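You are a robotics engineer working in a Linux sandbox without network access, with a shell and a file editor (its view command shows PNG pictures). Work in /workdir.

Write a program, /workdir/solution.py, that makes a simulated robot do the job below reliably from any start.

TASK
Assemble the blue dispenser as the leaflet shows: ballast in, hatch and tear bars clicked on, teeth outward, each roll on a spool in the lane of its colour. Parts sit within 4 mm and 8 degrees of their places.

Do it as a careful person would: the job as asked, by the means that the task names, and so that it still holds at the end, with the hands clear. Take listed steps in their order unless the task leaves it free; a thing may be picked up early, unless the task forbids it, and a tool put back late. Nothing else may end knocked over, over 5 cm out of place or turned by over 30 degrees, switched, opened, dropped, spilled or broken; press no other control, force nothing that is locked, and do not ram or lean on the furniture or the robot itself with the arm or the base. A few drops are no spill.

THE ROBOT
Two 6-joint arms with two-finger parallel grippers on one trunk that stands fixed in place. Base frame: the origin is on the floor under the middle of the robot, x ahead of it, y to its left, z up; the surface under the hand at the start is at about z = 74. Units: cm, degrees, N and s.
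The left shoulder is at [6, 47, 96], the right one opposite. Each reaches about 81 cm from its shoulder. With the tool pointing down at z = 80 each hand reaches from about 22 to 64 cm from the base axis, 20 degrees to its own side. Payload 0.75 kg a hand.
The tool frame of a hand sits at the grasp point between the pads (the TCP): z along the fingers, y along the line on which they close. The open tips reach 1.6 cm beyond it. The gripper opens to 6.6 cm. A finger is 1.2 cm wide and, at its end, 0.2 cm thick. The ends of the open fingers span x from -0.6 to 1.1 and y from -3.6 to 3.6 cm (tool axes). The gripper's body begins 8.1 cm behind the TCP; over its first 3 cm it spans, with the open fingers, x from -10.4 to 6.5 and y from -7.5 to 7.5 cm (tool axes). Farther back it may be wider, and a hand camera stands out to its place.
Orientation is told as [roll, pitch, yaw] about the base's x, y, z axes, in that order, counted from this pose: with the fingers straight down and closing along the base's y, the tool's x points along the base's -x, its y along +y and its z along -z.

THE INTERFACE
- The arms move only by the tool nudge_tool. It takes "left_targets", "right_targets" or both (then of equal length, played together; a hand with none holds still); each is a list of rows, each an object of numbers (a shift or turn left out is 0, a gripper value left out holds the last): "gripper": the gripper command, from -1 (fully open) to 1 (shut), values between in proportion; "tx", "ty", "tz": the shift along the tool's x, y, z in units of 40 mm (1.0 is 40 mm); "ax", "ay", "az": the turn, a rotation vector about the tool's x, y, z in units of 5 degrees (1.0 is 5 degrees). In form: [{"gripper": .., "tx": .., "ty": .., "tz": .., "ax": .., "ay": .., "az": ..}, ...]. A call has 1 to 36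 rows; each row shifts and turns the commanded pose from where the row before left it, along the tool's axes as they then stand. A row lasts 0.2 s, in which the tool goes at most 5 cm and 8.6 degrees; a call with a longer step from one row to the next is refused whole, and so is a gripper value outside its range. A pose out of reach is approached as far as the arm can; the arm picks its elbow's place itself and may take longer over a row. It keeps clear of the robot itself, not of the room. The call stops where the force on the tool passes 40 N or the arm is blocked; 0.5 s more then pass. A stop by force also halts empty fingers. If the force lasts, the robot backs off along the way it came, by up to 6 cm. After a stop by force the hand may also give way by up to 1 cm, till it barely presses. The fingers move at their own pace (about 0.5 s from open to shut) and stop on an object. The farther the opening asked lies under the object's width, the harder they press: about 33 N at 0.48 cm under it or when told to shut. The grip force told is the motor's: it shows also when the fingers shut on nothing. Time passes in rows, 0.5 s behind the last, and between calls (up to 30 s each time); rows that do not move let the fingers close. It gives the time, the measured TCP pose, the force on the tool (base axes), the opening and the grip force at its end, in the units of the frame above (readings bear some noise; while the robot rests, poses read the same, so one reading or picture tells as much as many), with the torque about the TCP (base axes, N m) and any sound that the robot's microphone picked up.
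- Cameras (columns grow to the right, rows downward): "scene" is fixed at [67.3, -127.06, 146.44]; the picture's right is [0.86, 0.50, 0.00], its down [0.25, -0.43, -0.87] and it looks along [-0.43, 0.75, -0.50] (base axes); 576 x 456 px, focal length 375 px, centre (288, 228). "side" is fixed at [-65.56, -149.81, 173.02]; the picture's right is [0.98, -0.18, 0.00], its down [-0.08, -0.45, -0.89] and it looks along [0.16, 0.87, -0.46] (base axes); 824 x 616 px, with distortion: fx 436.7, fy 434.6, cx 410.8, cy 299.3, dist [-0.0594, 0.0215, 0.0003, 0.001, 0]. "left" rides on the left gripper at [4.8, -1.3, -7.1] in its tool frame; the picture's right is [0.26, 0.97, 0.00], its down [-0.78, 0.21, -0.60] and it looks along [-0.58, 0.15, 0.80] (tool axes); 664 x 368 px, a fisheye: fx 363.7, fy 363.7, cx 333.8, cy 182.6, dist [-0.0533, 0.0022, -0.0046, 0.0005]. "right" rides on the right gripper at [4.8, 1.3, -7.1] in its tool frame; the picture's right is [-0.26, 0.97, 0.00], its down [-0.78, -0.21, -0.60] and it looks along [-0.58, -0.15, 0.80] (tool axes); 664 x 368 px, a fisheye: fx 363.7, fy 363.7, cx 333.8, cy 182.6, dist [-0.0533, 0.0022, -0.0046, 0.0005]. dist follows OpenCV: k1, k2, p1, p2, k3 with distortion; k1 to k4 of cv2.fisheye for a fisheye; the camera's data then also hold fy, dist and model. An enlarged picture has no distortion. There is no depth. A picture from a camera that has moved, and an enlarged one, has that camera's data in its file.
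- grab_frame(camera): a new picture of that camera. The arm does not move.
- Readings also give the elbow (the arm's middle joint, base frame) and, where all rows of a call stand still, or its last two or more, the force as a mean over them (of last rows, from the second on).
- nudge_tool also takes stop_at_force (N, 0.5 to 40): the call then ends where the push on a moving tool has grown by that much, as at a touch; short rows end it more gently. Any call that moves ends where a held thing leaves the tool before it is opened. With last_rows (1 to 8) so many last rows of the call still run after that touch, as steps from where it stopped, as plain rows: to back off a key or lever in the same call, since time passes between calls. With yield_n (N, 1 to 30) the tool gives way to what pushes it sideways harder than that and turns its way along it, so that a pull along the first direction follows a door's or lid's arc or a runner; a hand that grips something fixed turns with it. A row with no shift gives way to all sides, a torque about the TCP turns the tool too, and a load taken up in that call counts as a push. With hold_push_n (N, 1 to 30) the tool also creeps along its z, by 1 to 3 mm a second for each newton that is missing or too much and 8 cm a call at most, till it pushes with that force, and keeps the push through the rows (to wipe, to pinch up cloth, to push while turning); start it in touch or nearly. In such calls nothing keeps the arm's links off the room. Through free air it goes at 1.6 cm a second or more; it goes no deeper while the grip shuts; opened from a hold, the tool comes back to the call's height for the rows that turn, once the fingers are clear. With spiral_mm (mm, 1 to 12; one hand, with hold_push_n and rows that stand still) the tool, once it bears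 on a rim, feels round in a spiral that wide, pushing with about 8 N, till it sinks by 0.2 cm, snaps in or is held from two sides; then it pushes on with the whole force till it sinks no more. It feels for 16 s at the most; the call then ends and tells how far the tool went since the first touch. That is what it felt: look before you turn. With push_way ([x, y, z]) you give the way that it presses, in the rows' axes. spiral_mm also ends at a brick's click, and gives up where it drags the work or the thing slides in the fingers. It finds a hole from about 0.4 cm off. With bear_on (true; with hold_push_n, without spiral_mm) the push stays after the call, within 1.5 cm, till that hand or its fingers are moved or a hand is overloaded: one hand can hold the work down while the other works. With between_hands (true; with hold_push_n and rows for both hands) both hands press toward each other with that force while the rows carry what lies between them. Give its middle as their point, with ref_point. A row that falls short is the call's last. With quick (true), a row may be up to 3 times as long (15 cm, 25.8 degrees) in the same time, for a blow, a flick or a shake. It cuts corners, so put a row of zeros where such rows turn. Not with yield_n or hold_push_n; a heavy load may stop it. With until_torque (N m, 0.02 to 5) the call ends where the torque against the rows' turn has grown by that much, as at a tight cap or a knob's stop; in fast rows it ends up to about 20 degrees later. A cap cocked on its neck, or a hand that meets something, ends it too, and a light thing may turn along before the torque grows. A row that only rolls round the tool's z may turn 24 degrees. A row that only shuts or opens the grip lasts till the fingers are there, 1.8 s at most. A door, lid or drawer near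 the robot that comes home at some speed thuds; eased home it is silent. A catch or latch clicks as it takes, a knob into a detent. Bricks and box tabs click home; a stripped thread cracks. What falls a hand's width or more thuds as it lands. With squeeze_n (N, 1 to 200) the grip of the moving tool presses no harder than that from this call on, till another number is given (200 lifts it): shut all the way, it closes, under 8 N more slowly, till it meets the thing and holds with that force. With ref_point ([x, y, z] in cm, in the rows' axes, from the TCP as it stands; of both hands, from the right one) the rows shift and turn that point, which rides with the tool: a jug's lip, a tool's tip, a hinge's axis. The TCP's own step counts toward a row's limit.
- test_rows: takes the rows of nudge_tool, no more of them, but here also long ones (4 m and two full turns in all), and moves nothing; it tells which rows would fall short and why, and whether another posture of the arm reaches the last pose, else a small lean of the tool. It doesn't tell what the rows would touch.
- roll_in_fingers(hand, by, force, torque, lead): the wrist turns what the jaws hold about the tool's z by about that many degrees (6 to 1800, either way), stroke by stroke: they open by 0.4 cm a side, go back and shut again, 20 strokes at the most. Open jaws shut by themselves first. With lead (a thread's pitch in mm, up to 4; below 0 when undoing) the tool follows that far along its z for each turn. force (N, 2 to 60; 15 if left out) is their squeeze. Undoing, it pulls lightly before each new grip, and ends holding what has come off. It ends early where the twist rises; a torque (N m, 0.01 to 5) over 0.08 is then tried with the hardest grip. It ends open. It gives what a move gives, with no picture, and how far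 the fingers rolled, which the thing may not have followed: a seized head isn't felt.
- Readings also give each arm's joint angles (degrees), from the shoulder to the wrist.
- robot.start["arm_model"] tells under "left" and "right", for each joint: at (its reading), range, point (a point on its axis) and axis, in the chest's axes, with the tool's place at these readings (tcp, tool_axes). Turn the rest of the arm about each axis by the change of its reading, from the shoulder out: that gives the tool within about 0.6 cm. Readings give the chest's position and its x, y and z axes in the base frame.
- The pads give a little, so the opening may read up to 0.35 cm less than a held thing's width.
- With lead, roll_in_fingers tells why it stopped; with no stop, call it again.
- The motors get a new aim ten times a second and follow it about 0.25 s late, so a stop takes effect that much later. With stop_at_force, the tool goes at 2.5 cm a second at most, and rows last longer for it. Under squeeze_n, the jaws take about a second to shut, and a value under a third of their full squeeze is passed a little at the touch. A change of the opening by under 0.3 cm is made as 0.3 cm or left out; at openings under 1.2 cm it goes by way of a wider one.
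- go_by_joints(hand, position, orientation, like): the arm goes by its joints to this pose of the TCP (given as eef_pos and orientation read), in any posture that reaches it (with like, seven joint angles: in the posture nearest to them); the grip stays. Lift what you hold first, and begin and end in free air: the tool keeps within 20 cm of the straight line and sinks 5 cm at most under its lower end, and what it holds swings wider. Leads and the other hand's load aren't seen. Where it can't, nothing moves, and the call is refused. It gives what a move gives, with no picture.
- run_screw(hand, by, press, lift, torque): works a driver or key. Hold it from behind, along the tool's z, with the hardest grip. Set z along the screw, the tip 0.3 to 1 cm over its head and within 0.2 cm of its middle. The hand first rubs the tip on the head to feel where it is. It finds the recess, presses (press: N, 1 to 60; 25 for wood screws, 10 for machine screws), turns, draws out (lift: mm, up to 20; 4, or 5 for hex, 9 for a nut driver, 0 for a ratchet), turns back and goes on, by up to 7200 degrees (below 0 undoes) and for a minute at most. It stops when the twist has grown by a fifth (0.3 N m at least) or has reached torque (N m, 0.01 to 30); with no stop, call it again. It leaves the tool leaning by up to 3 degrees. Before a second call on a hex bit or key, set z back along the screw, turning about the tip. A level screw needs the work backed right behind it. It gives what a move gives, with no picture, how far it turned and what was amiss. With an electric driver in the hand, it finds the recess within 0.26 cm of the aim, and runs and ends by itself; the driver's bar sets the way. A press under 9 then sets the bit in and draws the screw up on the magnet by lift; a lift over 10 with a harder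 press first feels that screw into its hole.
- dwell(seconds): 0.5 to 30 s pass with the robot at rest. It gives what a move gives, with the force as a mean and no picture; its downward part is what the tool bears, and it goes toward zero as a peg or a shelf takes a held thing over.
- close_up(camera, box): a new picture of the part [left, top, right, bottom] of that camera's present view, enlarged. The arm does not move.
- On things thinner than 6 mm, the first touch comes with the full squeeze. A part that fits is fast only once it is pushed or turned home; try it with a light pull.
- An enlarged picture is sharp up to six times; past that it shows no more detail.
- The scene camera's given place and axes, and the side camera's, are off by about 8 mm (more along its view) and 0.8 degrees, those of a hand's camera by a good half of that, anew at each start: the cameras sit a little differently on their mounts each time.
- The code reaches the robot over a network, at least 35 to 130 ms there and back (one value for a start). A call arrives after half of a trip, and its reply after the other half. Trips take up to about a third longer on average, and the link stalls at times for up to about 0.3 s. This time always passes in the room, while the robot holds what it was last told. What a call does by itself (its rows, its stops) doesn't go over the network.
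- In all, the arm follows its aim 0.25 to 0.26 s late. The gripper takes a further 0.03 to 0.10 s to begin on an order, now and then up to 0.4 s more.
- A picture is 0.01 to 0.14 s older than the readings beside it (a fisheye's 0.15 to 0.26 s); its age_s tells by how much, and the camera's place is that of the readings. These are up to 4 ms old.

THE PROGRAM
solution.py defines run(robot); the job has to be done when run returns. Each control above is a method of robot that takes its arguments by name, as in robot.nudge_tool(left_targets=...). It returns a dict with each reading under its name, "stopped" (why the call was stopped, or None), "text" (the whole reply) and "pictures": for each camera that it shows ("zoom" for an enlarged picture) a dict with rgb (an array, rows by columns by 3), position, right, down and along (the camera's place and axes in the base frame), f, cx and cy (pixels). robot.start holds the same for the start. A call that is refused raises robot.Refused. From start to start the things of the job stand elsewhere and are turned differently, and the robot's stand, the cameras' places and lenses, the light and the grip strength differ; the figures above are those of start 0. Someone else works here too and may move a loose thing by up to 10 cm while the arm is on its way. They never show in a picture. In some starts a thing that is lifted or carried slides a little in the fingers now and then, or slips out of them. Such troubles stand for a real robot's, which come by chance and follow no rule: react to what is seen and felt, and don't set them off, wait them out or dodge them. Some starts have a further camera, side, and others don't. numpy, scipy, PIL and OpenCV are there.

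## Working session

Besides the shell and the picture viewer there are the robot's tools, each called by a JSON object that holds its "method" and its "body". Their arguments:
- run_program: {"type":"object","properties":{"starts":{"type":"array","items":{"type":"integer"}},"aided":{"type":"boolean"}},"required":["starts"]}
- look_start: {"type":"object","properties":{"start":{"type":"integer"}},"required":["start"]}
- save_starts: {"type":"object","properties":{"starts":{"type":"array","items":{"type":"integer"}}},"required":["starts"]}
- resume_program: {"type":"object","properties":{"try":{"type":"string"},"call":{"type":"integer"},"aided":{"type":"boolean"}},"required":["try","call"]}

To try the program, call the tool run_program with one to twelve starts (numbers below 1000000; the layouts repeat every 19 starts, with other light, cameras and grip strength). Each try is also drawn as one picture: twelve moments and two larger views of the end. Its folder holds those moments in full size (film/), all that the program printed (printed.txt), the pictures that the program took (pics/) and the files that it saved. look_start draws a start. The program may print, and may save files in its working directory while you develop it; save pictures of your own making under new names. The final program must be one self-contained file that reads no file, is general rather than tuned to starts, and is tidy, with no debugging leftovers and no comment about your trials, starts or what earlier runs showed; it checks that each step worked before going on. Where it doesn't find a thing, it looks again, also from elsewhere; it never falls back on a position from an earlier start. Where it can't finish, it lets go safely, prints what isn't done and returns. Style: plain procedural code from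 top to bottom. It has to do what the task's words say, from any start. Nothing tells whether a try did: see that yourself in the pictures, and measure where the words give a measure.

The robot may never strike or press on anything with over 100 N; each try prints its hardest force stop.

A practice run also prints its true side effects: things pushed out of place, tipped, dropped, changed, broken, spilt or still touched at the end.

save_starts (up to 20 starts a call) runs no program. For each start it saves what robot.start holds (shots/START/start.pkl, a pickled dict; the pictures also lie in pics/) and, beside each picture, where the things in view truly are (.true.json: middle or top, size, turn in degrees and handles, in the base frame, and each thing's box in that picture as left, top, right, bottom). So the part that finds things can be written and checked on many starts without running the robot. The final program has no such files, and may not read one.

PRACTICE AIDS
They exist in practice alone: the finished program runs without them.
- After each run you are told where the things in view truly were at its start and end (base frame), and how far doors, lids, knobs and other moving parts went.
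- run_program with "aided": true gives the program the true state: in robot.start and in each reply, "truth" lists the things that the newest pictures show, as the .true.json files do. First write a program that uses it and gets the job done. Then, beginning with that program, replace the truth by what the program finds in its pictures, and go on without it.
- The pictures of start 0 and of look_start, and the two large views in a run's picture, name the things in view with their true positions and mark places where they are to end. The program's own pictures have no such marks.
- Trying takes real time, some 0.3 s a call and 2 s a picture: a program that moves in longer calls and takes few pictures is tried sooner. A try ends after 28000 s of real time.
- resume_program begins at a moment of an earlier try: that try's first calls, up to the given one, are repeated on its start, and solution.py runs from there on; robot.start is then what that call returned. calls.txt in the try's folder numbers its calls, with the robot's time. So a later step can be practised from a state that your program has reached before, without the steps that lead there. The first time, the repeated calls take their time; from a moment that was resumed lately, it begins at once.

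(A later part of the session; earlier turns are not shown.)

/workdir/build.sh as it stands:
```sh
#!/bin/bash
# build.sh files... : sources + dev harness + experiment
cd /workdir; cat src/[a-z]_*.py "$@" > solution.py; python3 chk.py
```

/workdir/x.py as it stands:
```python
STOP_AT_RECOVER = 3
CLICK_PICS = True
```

```bash
cd /workdir && cat src/i_job.py
```

```text
# ---------------------------------------------------------------- the job

WELL, LID = pose((0, -5.36, 1.05)), pose((0, -5.36, 3.34))
POSTS = [pose((x, -9.525, 6.99)) for x in LANES]
AXLES = [pose((x, 3.77, 6.92), turn("y", 90)) for x in LANES]


def loose(*kinds):
    things = [thing for thing in known(*kinds) if "seat" not in thing]
    if not things:
        raise Trouble("no %s is in sight" % kinds[0])
    return sorted(things, key=lambda thing: -1 if thing.get("hand") else thing["T"][0, 3])


def empty(seat):
    return all(gap(seat, thing["seat"])[0] > 0.1 for thing in STATE["things"] if "seat" in thing)


def install(thing, seats, height, extra, go_in, lift=0.0):
    """Brings a part over one of its seats in the body, sets it in by go_in, lets go and checks it."""
    body = known("body")[0]
    for _ in range(3):
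        seat = seats[bring(thing, lifted(body["T"] @ seats, lift), extra)]
        if go_in(thing, line_up(thing, body, seat, height)):
            confirm(let_go(thing, extra), thing, body, seat, 0.4)
            if go_in is click and not STATE["snapped"]:
                raise Trouble("the %s came loose again" % thing["kind"])
            thing.update(seat=seat, T=body["T"] @ seat)
            return
        slide(thing["hand"], lifted(tool(thing["hand"]), height + 2 - miss(thing, body["T"] @ seat)[1]))
        see_held(thing)
    raise Trouble("the %s does not go in" % thing["kind"])


def enter_well(ballast, place):
    return sink(ballast, place, 2.0, 0.35, (4, 6, 9))


def fit_ballast(seat):
    install(loose("ballast")[0], alike("ballast", seat), 3.4, 0.38, enter_well, 1.25)


def fit_hatch(seat):
    install(loose("hatch")[0], alike("hatch", seat), 0.9, 1.0, click)


def fit_bar(_):
    install(loose("bar")[0], np.array([post for post in POSTS if empty(post)]), 1.0, 1.0, click)


def stand_spool(spool):
    """Moves a spool from the table into a hole of the board, where a roll can be slipped over it."""
    board = loose("board")[0]
    free = [hole for hole in holes() if all(norm((hole - other["T"])[:2, 3]) > 7 for other in standing(spool, board))]
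    seats = inv(board["T"]) @ np.vstack([alike("spool", hole) for hole in free or holes()])
    for radius in (0.2, 0.35):
        seat = seats[bring(spool, board["T"] @ seats, 1.4)]
        place = peek(spool, board, seat, 1.3)
        for spot in pose([(0, 0, 0)] + circle(radius, 0, 6)) @ place:
            hover(spool, spot, 1.2)
            if sink(spool, spot, 0.7, 0.35, (3,)):
                hand = let_go(spool, 1.4)
                spool["T"] = board["T"] @ seat
                see_standing(spool, close_view(hand, outline(spool)))
                return
    raise Trouble("the spool does not go into the board")


def push_home(hand, roll, spool):
    """Looks whether a roll has slid all the way down its spool, and pushes on its high side until it has."""
    for _ in range(5):
        picture = close_view(hand, outline(roll))
        quality, T = best_fit(refine("roll", lifted(spool["T"], height), picture, UNSETTLED) for height in (0, 0.7, 1.4, 2.1, 2.8))
        if quality < SURE:
            break
        roll["T"], rim = T, apply(T, circle(4.7, 1.5))
        flush = see_standing(spool, picture)[2, 3] + 1.5
        if rim[:, 2].max() < flush + 0.35:
            forget(spool)
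            roll.update(kind="reel", T=spool["T"])
            return
        hand = poke(rim[rim[:, 2].argmax()])
        for height in (0.8, 0.3, 4.5):
            slide(hand, lifted(tool(hand), flush + height - apply(tool(hand), TIP)[2]), OPEN if height > 1 else None, 0.3)
    forget(roll)
    raise Trouble("the roll does not slide down its spool")


def slip_on(roll):
    """Lowers a roll over a spool that stands in the board; the two then count as one reel."""
    spools = [spool for spool in loose("spool") if in_hole(spool)]
    seats = alike("roll", np.eye(4))
    for _ in range(3):
        index = bring(roll, np.vstack([lifted(spool["T"] @ seats, 2.2) for spool in spools]), 1.6)
        spool = spools[index // len(seats)]
        place = peek(roll, spool, seats[index % len(seats)], 3.5)
        hover(roll, place, 3.5)
        in_bore = 1.5 - apply(inv(roll["in_hand"]), hand_points(roll["width"]))[:, 2].min()
        if dip(roll, place, in_bore + 0.5) < 2.4:
            return push_home(let_go(roll, 1.2), roll, spool)
        slide(roll["hand"], lifted(tool(roll["hand"]), 5.5 - miss(roll, place)[1]))
    raise Trouble("the roll does not go over the spool")


def enter_lane(reel, place):
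    """The roll goes between the walls first; then the spool, which is square in the fingers, finds its notches."""
    if not sink(reel, place, 6.6, 4.6, (2,)):
        return False
    reel["in_hand"] = squared(reel)
    hover(reel, place, 3.0)
    return sink(reel, place, 2.2, 0.35, (4, 5, 6, 8))


def fit_roll(seat):
    lane = LANES.index(seat[0, 3])
    roll = min(loose("roll", "reel"), key=lambda thing: norm(thing["colour"] - STATE["lane colours"][lane]))
    if norm(roll["colour"] - STATE["lane colours"], axis=1).argmin() != lane:
        raise Trouble("no roll of this lane's colour is in sight")
    if roll["kind"] == "roll":
        for spool in loose("spool"):
            in_the_way = not roll.get("hand") and norm((spool["T"] - roll["T"])[:2, 3]) < 8
            if not in_hole(spool) and (in_the_way or not any(map(in_hole, loose("spool")))):
                stand_spool(spool)
        slip_on(roll)
    install(roll, either_way_up(seat), 8.2, 1.0, enter_lane)


STEPS = [("the ballast", fit_ballast, WELL), ("the hatch", fit_hatch, LID)] + [("a tear bar", fit_bar, post) for post in POSTS] \
    + [("the roll of lane %d" % (lane + 1), fit_roll, axle) for lane, axle in enumerate(AXLES)]


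def steps_left():
    return [step for step in STEPS if empty(step[2])]


def recover():
    """Looks at what the hands hold and at the whole table again."""
    for thing in STATE["things"]:
        if thing.get("hand"):
            try:
                see_held(thing)
            except Trouble:
                set_aside(thing)
    take_stock(take_survey(whole_table()))


def attempt(step, seat):
    """Does a step, looking at everything again after each mishap."""
    for tries in range(6):
        try:
            if tries:
                recover()
            return step(seat)
        except Trouble as trouble:
            print("Looking again, as %s." % trouble)
    raise Trouble("a step failed again and again")


def run(robot):
    wake_up(robot)
    try:
        STATE["things"].append(find_body())
        learn_arms(known("body")[0])
        take_stock(take_survey(whole_table()))
        while steps_left():
            attempt(*steps_left()[0][1:])
    except (Trouble, robot.Refused) as trouble:
        print("Stopped, as %s. Not done: %s." % (trouble, ", ".join(step[0] for step in steps_left())))
    for hand in HANDS:
        if ARM[hand]["holds"]:
            set_aside(ARM[hand]["holds"])
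        park(hand)
```

```bash
cd /workdir && ./build.sh dev.py x.py && cat src/a_core.py && cat dev.py
```

```text
unused: ['STOP_AT_RECOVER', 'CLICK_PICS']
"""Assembles the three-lane tape dispenser with two arms and their hand cameras. Units: cm, degrees, N."""
import itertools

import cv2
import numpy as np
from scipy import ndimage
from scipy.optimize import least_squares
from scipy.spatial import ConvexHull, cKDTree
from scipy.spatial.transform import Rotation

TABLE = 74.0
HANDS = ("right", "left")
OTHER = {"right": "left", "left": "right"}
DOWN = np.diag([-1.0, 1.0, -1.0])   # tool axes with the fingers straight down
OPEN = 6.6
TIP = np.array([0.33, 0.0, 1.5])    # middle between the fingertips, in the tool frame

STATE = {}                          # the robot, its last reply, the things found
ARM = {}                            # for each hand: calibration, joints, command, load


class Trouble(Exception):
    """A step that did not work."""


# ---------------------------------------------------------------- poses

inv = np.linalg.inv
norm = np.linalg.norm


def pose(place=(0, 0, 0), axes=np.eye(3)):
    T = np.zeros(np.broadcast_shapes(np.shape(place)[:-1], np.shape(axes)[:-2]) + (4, 4))
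    T[..., :3, :3], T[..., :3, 3], T[..., 3, 3] = axes, place, 1
    return T


def turn(axis, degrees):
    c, s = np.cos(np.radians(degrees)), np.sin(np.radians(degrees))
    if axis == "x":
        return np.array([[1, 0, 0], [0, c, -s], [0, s, c]])
    if axis == "y":
        return np.array([[c, 0, s], [0, 1, 0], [-s, 0, c]])
    return np.array([[c, -s, 0], [s, c, 0], [0, 0, 1]])


def apply(T, points):
    """Points, moved by one pose or by each of many."""
    return np.asarray(points, float) @ np.swapaxes(T[..., :3, :3], -1, -2) + (T[:, None, :3, 3] if T.ndim > 2 else T[:3, 3])


def from_six(six):
    return pose(six[..., :3], Rotation.from_rotvec(np.radians(six[..., 3:])).as_matrix())


def to_six(T):
    return np.r_[T[:3, 3], Rotation.from_matrix(T[:3, :3]).as_rotvec(degrees=True)]


def lifted(T, height):
    return pose((0, 0, height)) @ T


def turned(T, degrees):
    """The pose turned about the upright line through its own origin."""
    return pose(T[:3, 3], turn("z", degrees) @ T[:3, :3])


def heading(vector):
    return np.degrees(np.arctan2(vector[1], vector[0]))


def flat(x, y, yaw, z=TABLE):
    return pose((x, y, z), turn("z", yaw))


def slid(old, new):
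    """The pose old, shifted and turned as far towards new as it can go without rising or tilting."""
    return pose(np.r_[new[:2, 3], old[2, 3]], turn("z", to_six(new @ inv(old))[5]) @ old[:3, :3])


def gap(A, B):
    """Distance and angle between two poses."""
    six = to_six(inv(A) @ B)
    return norm(six[:3]), norm(six[3:])


def straight(A, B, step=1.0):
    six = to_six(inv(A) @ B)
    count = max(1, int(np.ceil(max(norm(six[:3]) / step, norm(six[3:]) / (2 * step)))))
    return [A @ from_six(six * i / count) for i in range(1, count + 1)]


# ---------------------------------------------------------------- the arms' kinematics

SHOULDER = {"left": np.array([6.0, 47.0, 96.0]), "right": np.array([6.0, -47.0, 96.0])}
AXES = "zyyzyz"
LINKS = np.array([[0, 0, 0], [5.955, 0, 30], [0, 0, 30], [0, 0, 0], [0, 0, 19.97], [0, 0, 0]])
LINK_MASS = np.array([0, 0.79, 0.32, 0.41, 0.115, 0.55])
LINK_MIDDLE = np.array([[0, 0, 0], [2, 0, 20], [0, 0, 10.5], [0, 0, -5], [0, 0, 4.7], [-1, 0, -8]])
JOINT_MIN = np.array([-100, -60, 24, -150, 12, -170])
JOINT_MAX = np.array([100, 70, 165, 150, 121, 170])


def forward(hand, q):
    """Tool pose, the joints' places and axes, and the gravity torque on each joint."""
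    R, p = np.eye(3), SHOULDER[hand]
    axes, places, middles = [], [], []
    for axis, angle, link, middle in zip(AXES, q, LINKS, LINK_MIDDLE):
        axes.append(R[:, "xyz".index(axis)])
        places.append(p)
        R = R @ turn(axis, angle)
        middles.append(p + R @ middle)
        p = p + R @ link
    axes, places = np.array(axes), np.array(places)
    mass = np.cumsum(LINK_MASS[::-1])[::-1, None]
    lever = np.cumsum((np.array(middles) * LINK_MASS[:, None])[::-1], axis=0)[::-1] - places * mass
    return pose(p, R), places, axes, 0.0981 * (axes[:, 1] * lever[:, 0] - axes[:, 0] * lever[:, 1])


def backward(hand, T):
    """Joint angles for one tool pose or many; not numbers beyond the arm's length."""
    x, y, z = np.moveaxis(T[..., :3, 3] - LINKS[4, 2] * T[..., :3, 2] - SHOULDER[hand], -1, 0)
    out, upper, fore = np.hypot(x, y), norm(LINKS[1]), LINKS[2, 2]
    cosine = (out ** 2 + z ** 2 - upper ** 2 - fore ** 2) / (2 * upper * fore)
    bend, crank = np.arccos(np.where(np.abs(cosine) < 1, cosine, np.nan)), np.arctan2(LINKS[1, 0], LINKS[1, 2])
    swing, pitch = np.arctan2(y, x), np.arctan2(out, z) - np.arctan2(fore * np.sin(bend), upper + fore * cosine) + bend
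    ahead, left, up = np.moveaxis(T[..., :3, :3], (-2, -1), (0, 1))
    radial, across = np.cos(swing) * ahead + np.sin(swing) * left, np.cos(swing) * left - np.sin(swing) * ahead
    under, along = np.cos(pitch) * radial - np.sin(pitch) * up, np.sin(pitch) * radial + np.cos(pitch) * up
    wrist = np.arctan2(across[2], under[2]), np.arccos(np.clip(along[2], -1, 1)), np.arctan2(along[1], -along[0])
    return np.degrees(np.stack([swing, pitch - bend - crank, bend + crank, *wrist], axis=-1))


def true_pose(hand, q, calibration=None):
    """Where the fingers are at these joint readings."""
    offset, flex, flange = ARM[hand]["calibration"] if calibration is None else calibration
    return forward(hand, q + offset + flex * forward(hand, q)[3])[0] @ from_six(flange)


def joints_for(hand, T):
    """The joint readings that bring the fingers to T."""
    offset, flex, flange = ARM[hand]["calibration"]
    q = backward(hand, T @ inv(from_six(flange))) - offset
    q = q - flex * forward(hand, q)[3]
    if not np.all((q > JOINT_MIN) & (q < JOINT_MAX)):
        raise Trouble("a pose is out of the %s arm's reach" % hand)
    return q


def strain(hand, T):
    """How awkward each of these tool poses is for the arm; infinite out of reach."""
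    q = backward(hand, T) - ARM[hand]["calibration"][0]
    beyond = np.maximum((-80, -40, 55, 0, 36, -110) - q, q - (80, 50, 140, 0, 106, 110)).clip(0)
    cost = np.sum((beyond / (10, 10, 14, 90, 11, 40)) ** 2, axis=-1)
    return np.where(np.all((q > JOINT_MIN + 4) & (q < JOINT_MAX - 4), axis=-1), cost, np.inf)


def tool(hand):
    return true_pose(hand, ARM[hand]["q"])


def read_pose(reply, hand):
    axes = Rotation.from_euler("xyz", reply[hand + "_orientation"], degrees=True).as_matrix() @ DOWN
    return pose(reply[hand + "_eef_pos"], axes)


def take_readings(reply):
    heard = reply.get("text", "").partition("heard:")[2].partition("\n")[0]
    if "snap" in heard or "pop" in heard:
        STATE["snapped"] = heard.rfind("snap") > heard.rfind("pop")
    for hand in HANDS:
        q = backward(hand, read_pose(reply, hand))
        if not np.isnan(q).any():
            ARM[hand]["q"] = q
        ARM[hand]["opening"] = reply[hand + "_opening"]


def forget(thing):
    STATE["things"] = [other for other in STATE["things"] if other is not thing]


def nudge(hand, rows, **options):
    """One call of nudge_tool, after which the hands must still hold what they held; tells why it stopped."""
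    reply = STATE["robot"].nudge_tool(**{hand + "_targets": rows}, **options)
    take_readings(reply)
    if reply["stopped"] or "hold_push_n" in options:
        ARM[hand]["command"], ARM[hand]["side"] = ARM[hand]["q"] + SAG, np.zeros(6)
    for arm in ARM.values():
        thing = arm["holds"]
        if thing and arm["opening"] < thing["width"] - 0.5:
            arm["holds"] = None
            forget(thing)
            raise Trouble("the %s slipped out of the fingers" % thing["kind"])
    return reply["stopped"]


# ---------------------------------------------------------------- motion against the joints' friction

SLACK = np.array([0.33, 2.4, 0.75, 0.5, 0.8, 0.5])        # dead band of each joint
SAG = np.array([0.0, -0.6, 0.28, 0.0, -0.2, -0.05])       # middle of that band
STICK = np.array([0.06, 0.04, 0.1, 0.2, 0.12, 0.3])       # steps too small to be worth a joint's jump
BACK = np.array([0.8, 3.2, 1.4, 1.2, 1.6, 1.2])           # enough to get each joint moving the other way
STIFFNESS = np.array([34, 94, 280, 18, 14, 10])           # N m per radian


def send(hand, commands, opening=None, **options):
    """Plays commanded joint angles as rows of nudge_tool; returns why it stopped, or None."""
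    arm = ARM[hand]
    rows, T = [], forward(hand, arm["command"])[0]
    for command in commands:
        for target in straight(T, forward(hand, command)[0], 4.2):
            six = to_six(inv(T) @ target) / [4, 4, 4, 5, 5, 5]
            rows.append(dict(zip(("tx", "ty", "tz", "ax", "ay", "az"), six.tolist())))
            T = target
    if opening is not None:
        rows[0]["gripper"] = float(np.clip(1 - opening / 3.3, -1, 1))
    arm["command"] = commands[-1]
    for first in range(0, len(rows), 35):
        stopped = nudge(hand, rows[first:first + 35] + [{}], **options)
        if stopped:
            return stopped
    return None


def follow(hand, path, opening=None, **options):
    """Moves through joint readings, crossing each joint's dead band where it turns back."""
    arm = ARM[hand]
    reached, lag, side = arm["q"].copy(), arm["command"] - arm["q"], arm["side"].copy()
    commands = []
    for q in path:
        moves = np.abs(q - reached) > STICK
        new_side = np.where(moves, np.sign(q - reached), side)
        lag = lag + (new_side - side) * SLACK / 2
        reached, side = np.where(moves, q, reached), new_side
        commands.append(reached + lag)
    arm["side"] = side
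    return send(hand, commands, opening, **options)


def settle(hand, T, within=0.06, tries=10, point=TIP, way=(0, 0, -1)):
    """Backs off and comes in again along way until a point of the tool is that near; returns its miss."""
    arm = ARM[hand]
    goal, behind = joints_for(hand, T), joints_for(hand, pose(-0.5 * np.array(way)) @ T)
    side = np.where((np.abs(goal - behind) > 0.05) | (arm["side"] == 0), np.copysign(1, goal - behind), arm["side"])
    for attempt in range(tries + 1):
        miss = apply(T, point) - apply(tool(hand), point)
        across = norm(miss - way * np.array(miss @ way))
        left = max(across, abs(miss @ way) / 2.5, gap(tool(hand), T)[1] / 12)
        if left < within * (1 + attempt / tries) or attempt == tries:
            return left
        aim = arm["command"] + (side - arm["side"]) * SLACK / 2 + (goal - arm["q"]) * (1 if attempt < 2 else 0.55)
        arm["side"] = side
        if send(hand, [aim - side * BACK * share for share in (1, 1, 0.5, 0.25, 0)]):
            return left


def slide(hand, T, opening=None, step=1.0, **options):
    """Moves the fingers along a straight line."""
    return follow(hand, [joints_for(hand, P) for P in straight(tool(hand), T, step)], opening, **options)


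def joint_line(hand, a, b, step=3.0):
    distance, angle = gap(forward(hand, a)[0], forward(hand, b)[0])
    count = 1 + int(max(distance / step, angle / (2 * step), np.abs(b - a).max() / (2 * step)))
    return [a + (b - a) * i / count for i in range(1, count + 1)]


def grip(hand, opening, **options):
    send(hand, [ARM[hand]["command"]] * 4, opening, **options)
    return ARM[hand]["opening"]


def wiggle(hand, radius):
    """Circles the hand's aim twice on the level, as far out as radius, and back to the middle."""
    T = forward(hand, ARM[hand]["command"])[0]
    shifts = [turn("z", 45 * i) @ (radius * min(1, i / 5, (18 - i) / 3), 0, 0) for i in range(1, 19)]
    send(hand, backward(hand, pose(shifts) @ T))


def press(hand, force, rows):
    """Lets the hand sink straight down until it bears with that force."""
    here, below = (forward(hand, joints_for(hand, lifted(tool(hand), height)))[0] for height in (0, -0.3))
    way = (inv(here) @ below)[:3, 3]
    nudge(hand, [{}] * rows, hold_push_n=force, push_way=(way / norm(way)).tolist())


def bear_down(hand, force):
    """Presses on what the fingers already touch, aiming aside so that the soft joints push straight down."""
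    T, places, axes, _ = forward(hand, ARM[hand]["q"] + ARM[hand]["calibration"][0])
    levers = np.cross(axes, apply(T, TIP) - places)
    way = -levers.T @ (levers[:, 2] / STIFFNESS)
    way /= norm(way)
    nudge(hand, [{}] * 12, hold_push_n=float(np.clip(-force * way[2], 1, 30)), push_way=(way @ T[:3, :3]).tolist())

# ================= development harness
import pickle, time, traceback
np.set_printoptions(precision=2, suppress=True, linewidth=200)
LOG = []; SPENT = {}; T0 = time.time(); TAG = ['']
class Spy:
    def __init__(s, robot): s.r = robot; s.start = robot.start; s.Refused = robot.Refused; s.n = 0; s.reply = robot.start
    def __getattr__(s, name):
        def call(**kw):
            t0 = time.time(); r = getattr(s.r, name)(**kw); s.n += 1; SPENT[name] = SPENT.get(name, 0) + np.array([1, time.time() - t0])
            if name not in ('grab_frame', 'close_up'):
                s.reply = r
                LOG.append(dict(kind=name, n=s.n, kw=kw, r={k: v for k, v in r.items() if k != 'pictures'}, arm={h: dict(command=np.copy(ARM[h]['command']), side=np.copy(ARM[h]['side']), q=backward(h, read_pose(r, h))) for h in HANDS}))
                extra = [l for l in r['text'].split('\n') if not l.startswith(('clock', 'left_', 'right_', 'chest', 'left joints', 'right joints', 'stops so far'))]
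                if extra or r['stopped']: say('   >>', r['stopped'] or '', ' | '.join(extra)[:300])
            if r.get('truth'): STATE['truth'] = r['truth']
            return r
        return call
LINES = []
def say(*a): LINES.append('%4d ' % STATE['robot'].n + ' '.join(str(x) for x in a))
_prepared = prepared
def prepared(hand, picture):
    p = _prepared(hand, picture)
    q = {k: v for k, v in p.items() if k not in ('smooth', 'maps', 'rgb')}
    q['png'] = cv2.imencode('.jpg', p['rgb'], [cv2.IMWRITE_JPEG_QUALITY, 97, cv2.IMWRITE_JPEG_SAMPLING_FACTOR, cv2.IMWRITE_JPEG_SAMPLING_FACTOR_444])[1]
    LOG.append(dict(kind='pic', n=STATE['robot'].n, pic=q, tool=tool(hand), tag=TAG[-1], truth=STATE.get('truth'), opening=ARM[hand]['opening'], other=tool(OTHER[hand]),
                    things=[(t['kind'], where(t), t.get('hand')) for t in STATE['things']]))
    return p
def savelog():
    pickle.dump(LOG, open('log.pkl', 'wb')); open('trace.txt', 'w').write('\n'.join(LINES) + '\n')
def checkpoint():
    pickle.dump((ARM, {k: v for k, v in STATE.items() if k not in ('robot', 'reply')}, STATE['robot'].n), open('cp_%04d.pkl' % STATE['robot'].n, 'wb'))
    say('CHECKPOINT')
_refine = refine
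def refine(kind, T0, picture, spread, frame=None):
    q, T = _refine(kind, T0, picture, spread, frame)
    if picture.get('model') != 'fisheye' and TAG[-1].split(' ')[0] not in ('recover',):
        e = next(e for e in LOG[::-1] if e['kind'] == 'pic'); e.setdefault('fits', []).append((kind, T)); e.setdefault('priors', []).append((kind, T0, q))
        F = pose(T0[:3, 3]) if frame is None else frame
        say('     fit %-7s q=%.2f' % (kind, q), to_six(inv(F) @ T @ inv(T0) @ F))
    return q, T
def brief(x):
    if isinstance(x, dict) and 'kind' in x: return x['kind']
    if isinstance(x, dict) and 'G' in x: return 'w%.1f/t%.0f%s' % (x['width'], np.degrees(np.arccos(min(1, abs(x['G'][2, 2])))), '!' * x['rough'])
    if isinstance(x, np.ndarray) and x.shape == (4, 4): return str(x[:3, 3].round(1))
    if isinstance(x, tuple): return '(' + ' '.join(brief(y) for y in x) + ')'
    if isinstance(x, (float, np.floating)): return '%.2f' % x
    if isinstance(x, (str, int, bool, np.bool_, np.integer)) or x is None: return str(x)
    return '.'
def traced(name, before=True, after=None):
    f = globals()[name]
    def g(*a, **k):
        if before: say(name, *map(brief, a)); TAG.append(name + ' ' + ' '.join(brief(x) for x in a[:1] if isinstance(x, dict)))
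        n = STATE['robot'].n
        try: r = f(*a, **k)
        except Trouble as t: say('  !!', name, t); raise
        finally:
            if before: TAG.pop()
        if after: say('    ', name, after(r, *a), '(%d calls)' % (STATE['robot'].n - n))
        return r
    globals()[name] = g
for name in ('take', 'put_down', 'pass_over', 'line_up', 'peek', 'poke', 'push_home', 'let_go', 'confirm', 'slip_on', 'stand_spool', 'enter_lane', 'find_body', 'learn_arms', 'take_survey', 'recover', 'make_room', 'set_aside'): traced(name)
traced('settle', False, lambda r, *a: '%.2f' % r)
traced('seize', False, lambda r, t, h, *a: '%.2f' % ARM[h]['opening'])
PLACE = [np.eye(4)]
def _seat(r, hand, thing, base, seat): PLACE[:] = r[1], r[1] @ inv(seat), seat; return rel(thing)
def rel(thing):
    B = known('body')[0]['T'][:3, :3]; return '%s ang %.1f' % (B.T @ (where(thing) - PLACE[0])[:3, 3], miss(thing, PLACE[0])[2])
traced('see_seat', False, _seat)
traced('press', False, lambda r, h, f, n: '%g/%d %s F %s' % (f, n, rel(ARM[h]['holds']) if ARM[h]['holds'] else '', STATE['robot'].reply[h + '_contact_force']))
def spy_look(h):
    t = ARM[h]['holds']
    if not globals().get('CLICK_PICS') or t['kind'] != 'bar': return ''
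    b = known('body')[0]; P = close_view(h, np.vstack([outline(t), where(t)[:3, 3] + box(-4, 4, -4, 4, -1, 1)]))
    q1, T = _refine('bar', where(t), among_others(P, t), 2 * IN_HAND, tool(h) @ pose(TIP)); q2, B = _refine('body', PLACE[1], among_others(P, b), ON_TOP)
    LOG[-1].update(fits=[('bar', T), ('body', B)], priors=[('bar', T, q1), ('body', B, q2)]); six = to_six(inv(B @ PLACE[2]) @ T)
    return 'SEEN %s slid %s q %.2f %.2f' % (six, to_six(inv(where(t)) @ T)[1:4], q1, q2)
_bear = bear_down
def bear_down(h, f):
    if f == 20: say('   before', spy_look(h))
    _bear(h, f); F = STATE['robot'].reply[h + '_contact_force']; say('    bear_down', f, rel(ARM[h]['holds']) if ARM[h]['holds'] else '', 'F', F, spy_look(h) if f == 20 or f > 20 and not STATE['snapped'] else '')
traced('wiggle', False, lambda r, h, f: rel(ARM[h]['holds']))
traced('dip', False, lambda r, t, p, h: '%.2f: %s' % (h, rel(t)))
traced('take_stock', False, lambda r, *a: ' '.join('%s[%.0f,%.0f]' % (t['kind'], *where(t)[:2, 3]) for t in STATE['things']))
traced('plan', False, lambda r, *a: brief(r))
_grip = grip
def grip(hand, opening, **k):
    kind = TAG[-1].split(' ')[-1]
    if opening or kind not in ('roll', 'reel') or not globals().get('SQUASH_PICS'): return _grip(hand, opening, **k)
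    t = min(known(kind), key=lambda t: norm(where(t)[:3, 3] - tool(hand)[:3, 3])); TAG.append('squash ' + TAG[-1])
    close_view(hand, outline(t)); r = _grip(hand, opening, **k); close_view(hand, outline(t)); TAG.pop()
    return r
_attempt = attempt
def attempt(step, arguments):
    checkpoint(); say('=====', step.__name__, 'real %.0f clock %s' % (time.time() - T0, STATE['robot'].reply['clock'])); return _attempt(step, arguments)
_recover = recover
def recover():
    checkpoint()
    if globals().get('STOP_AT_RECOVER', 99) <= STATE.setdefault('recovers', 0): raise RuntimeError('too many recoveries')
    STATE['recovers'] += 1
    return _recover()
def restore(robot):
    import base64, zlib
    arm, state, n = pickle.loads(zlib.decompress(base64.b64decode(CP)))
    ARM.update(arm); STATE.update(snapped=False, tabletop=np.zeros(GRID, bool)); STATE.update(state); STATE['robot'] = Spy(robot); STATE['robot'].n = n; take_readings(robot.start)
_run = run
def run(robot):
    try:
        if 'CP' in globals():
            restore(robot)
            if 'experiment' in globals(): return experiment()
            if len(STATE['things']) == 1: take_stock(take_survey(whole_table()))
            for _ in range(globals().get('COUNT', 8)):
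                if steps_left(): attempt(*steps_left()[0][1:])
        else: _run(Spy(robot))
    except Exception:
        tb = traceback.format_exc(); say(tb); print(*[l for l in tb.split('\n') if 'File' in l][-2:], tb.split('\n')[-2])
    finally:
        say('END real %.0f cpu %.0f' % (time.time() - T0, time.process_time()), SPENT); savelog(); print('seated', sum('seat' in t for t in STATE['things']), 'calls', STATE['robot'].n, 'real %.0f' % (time.time() - T0))
```

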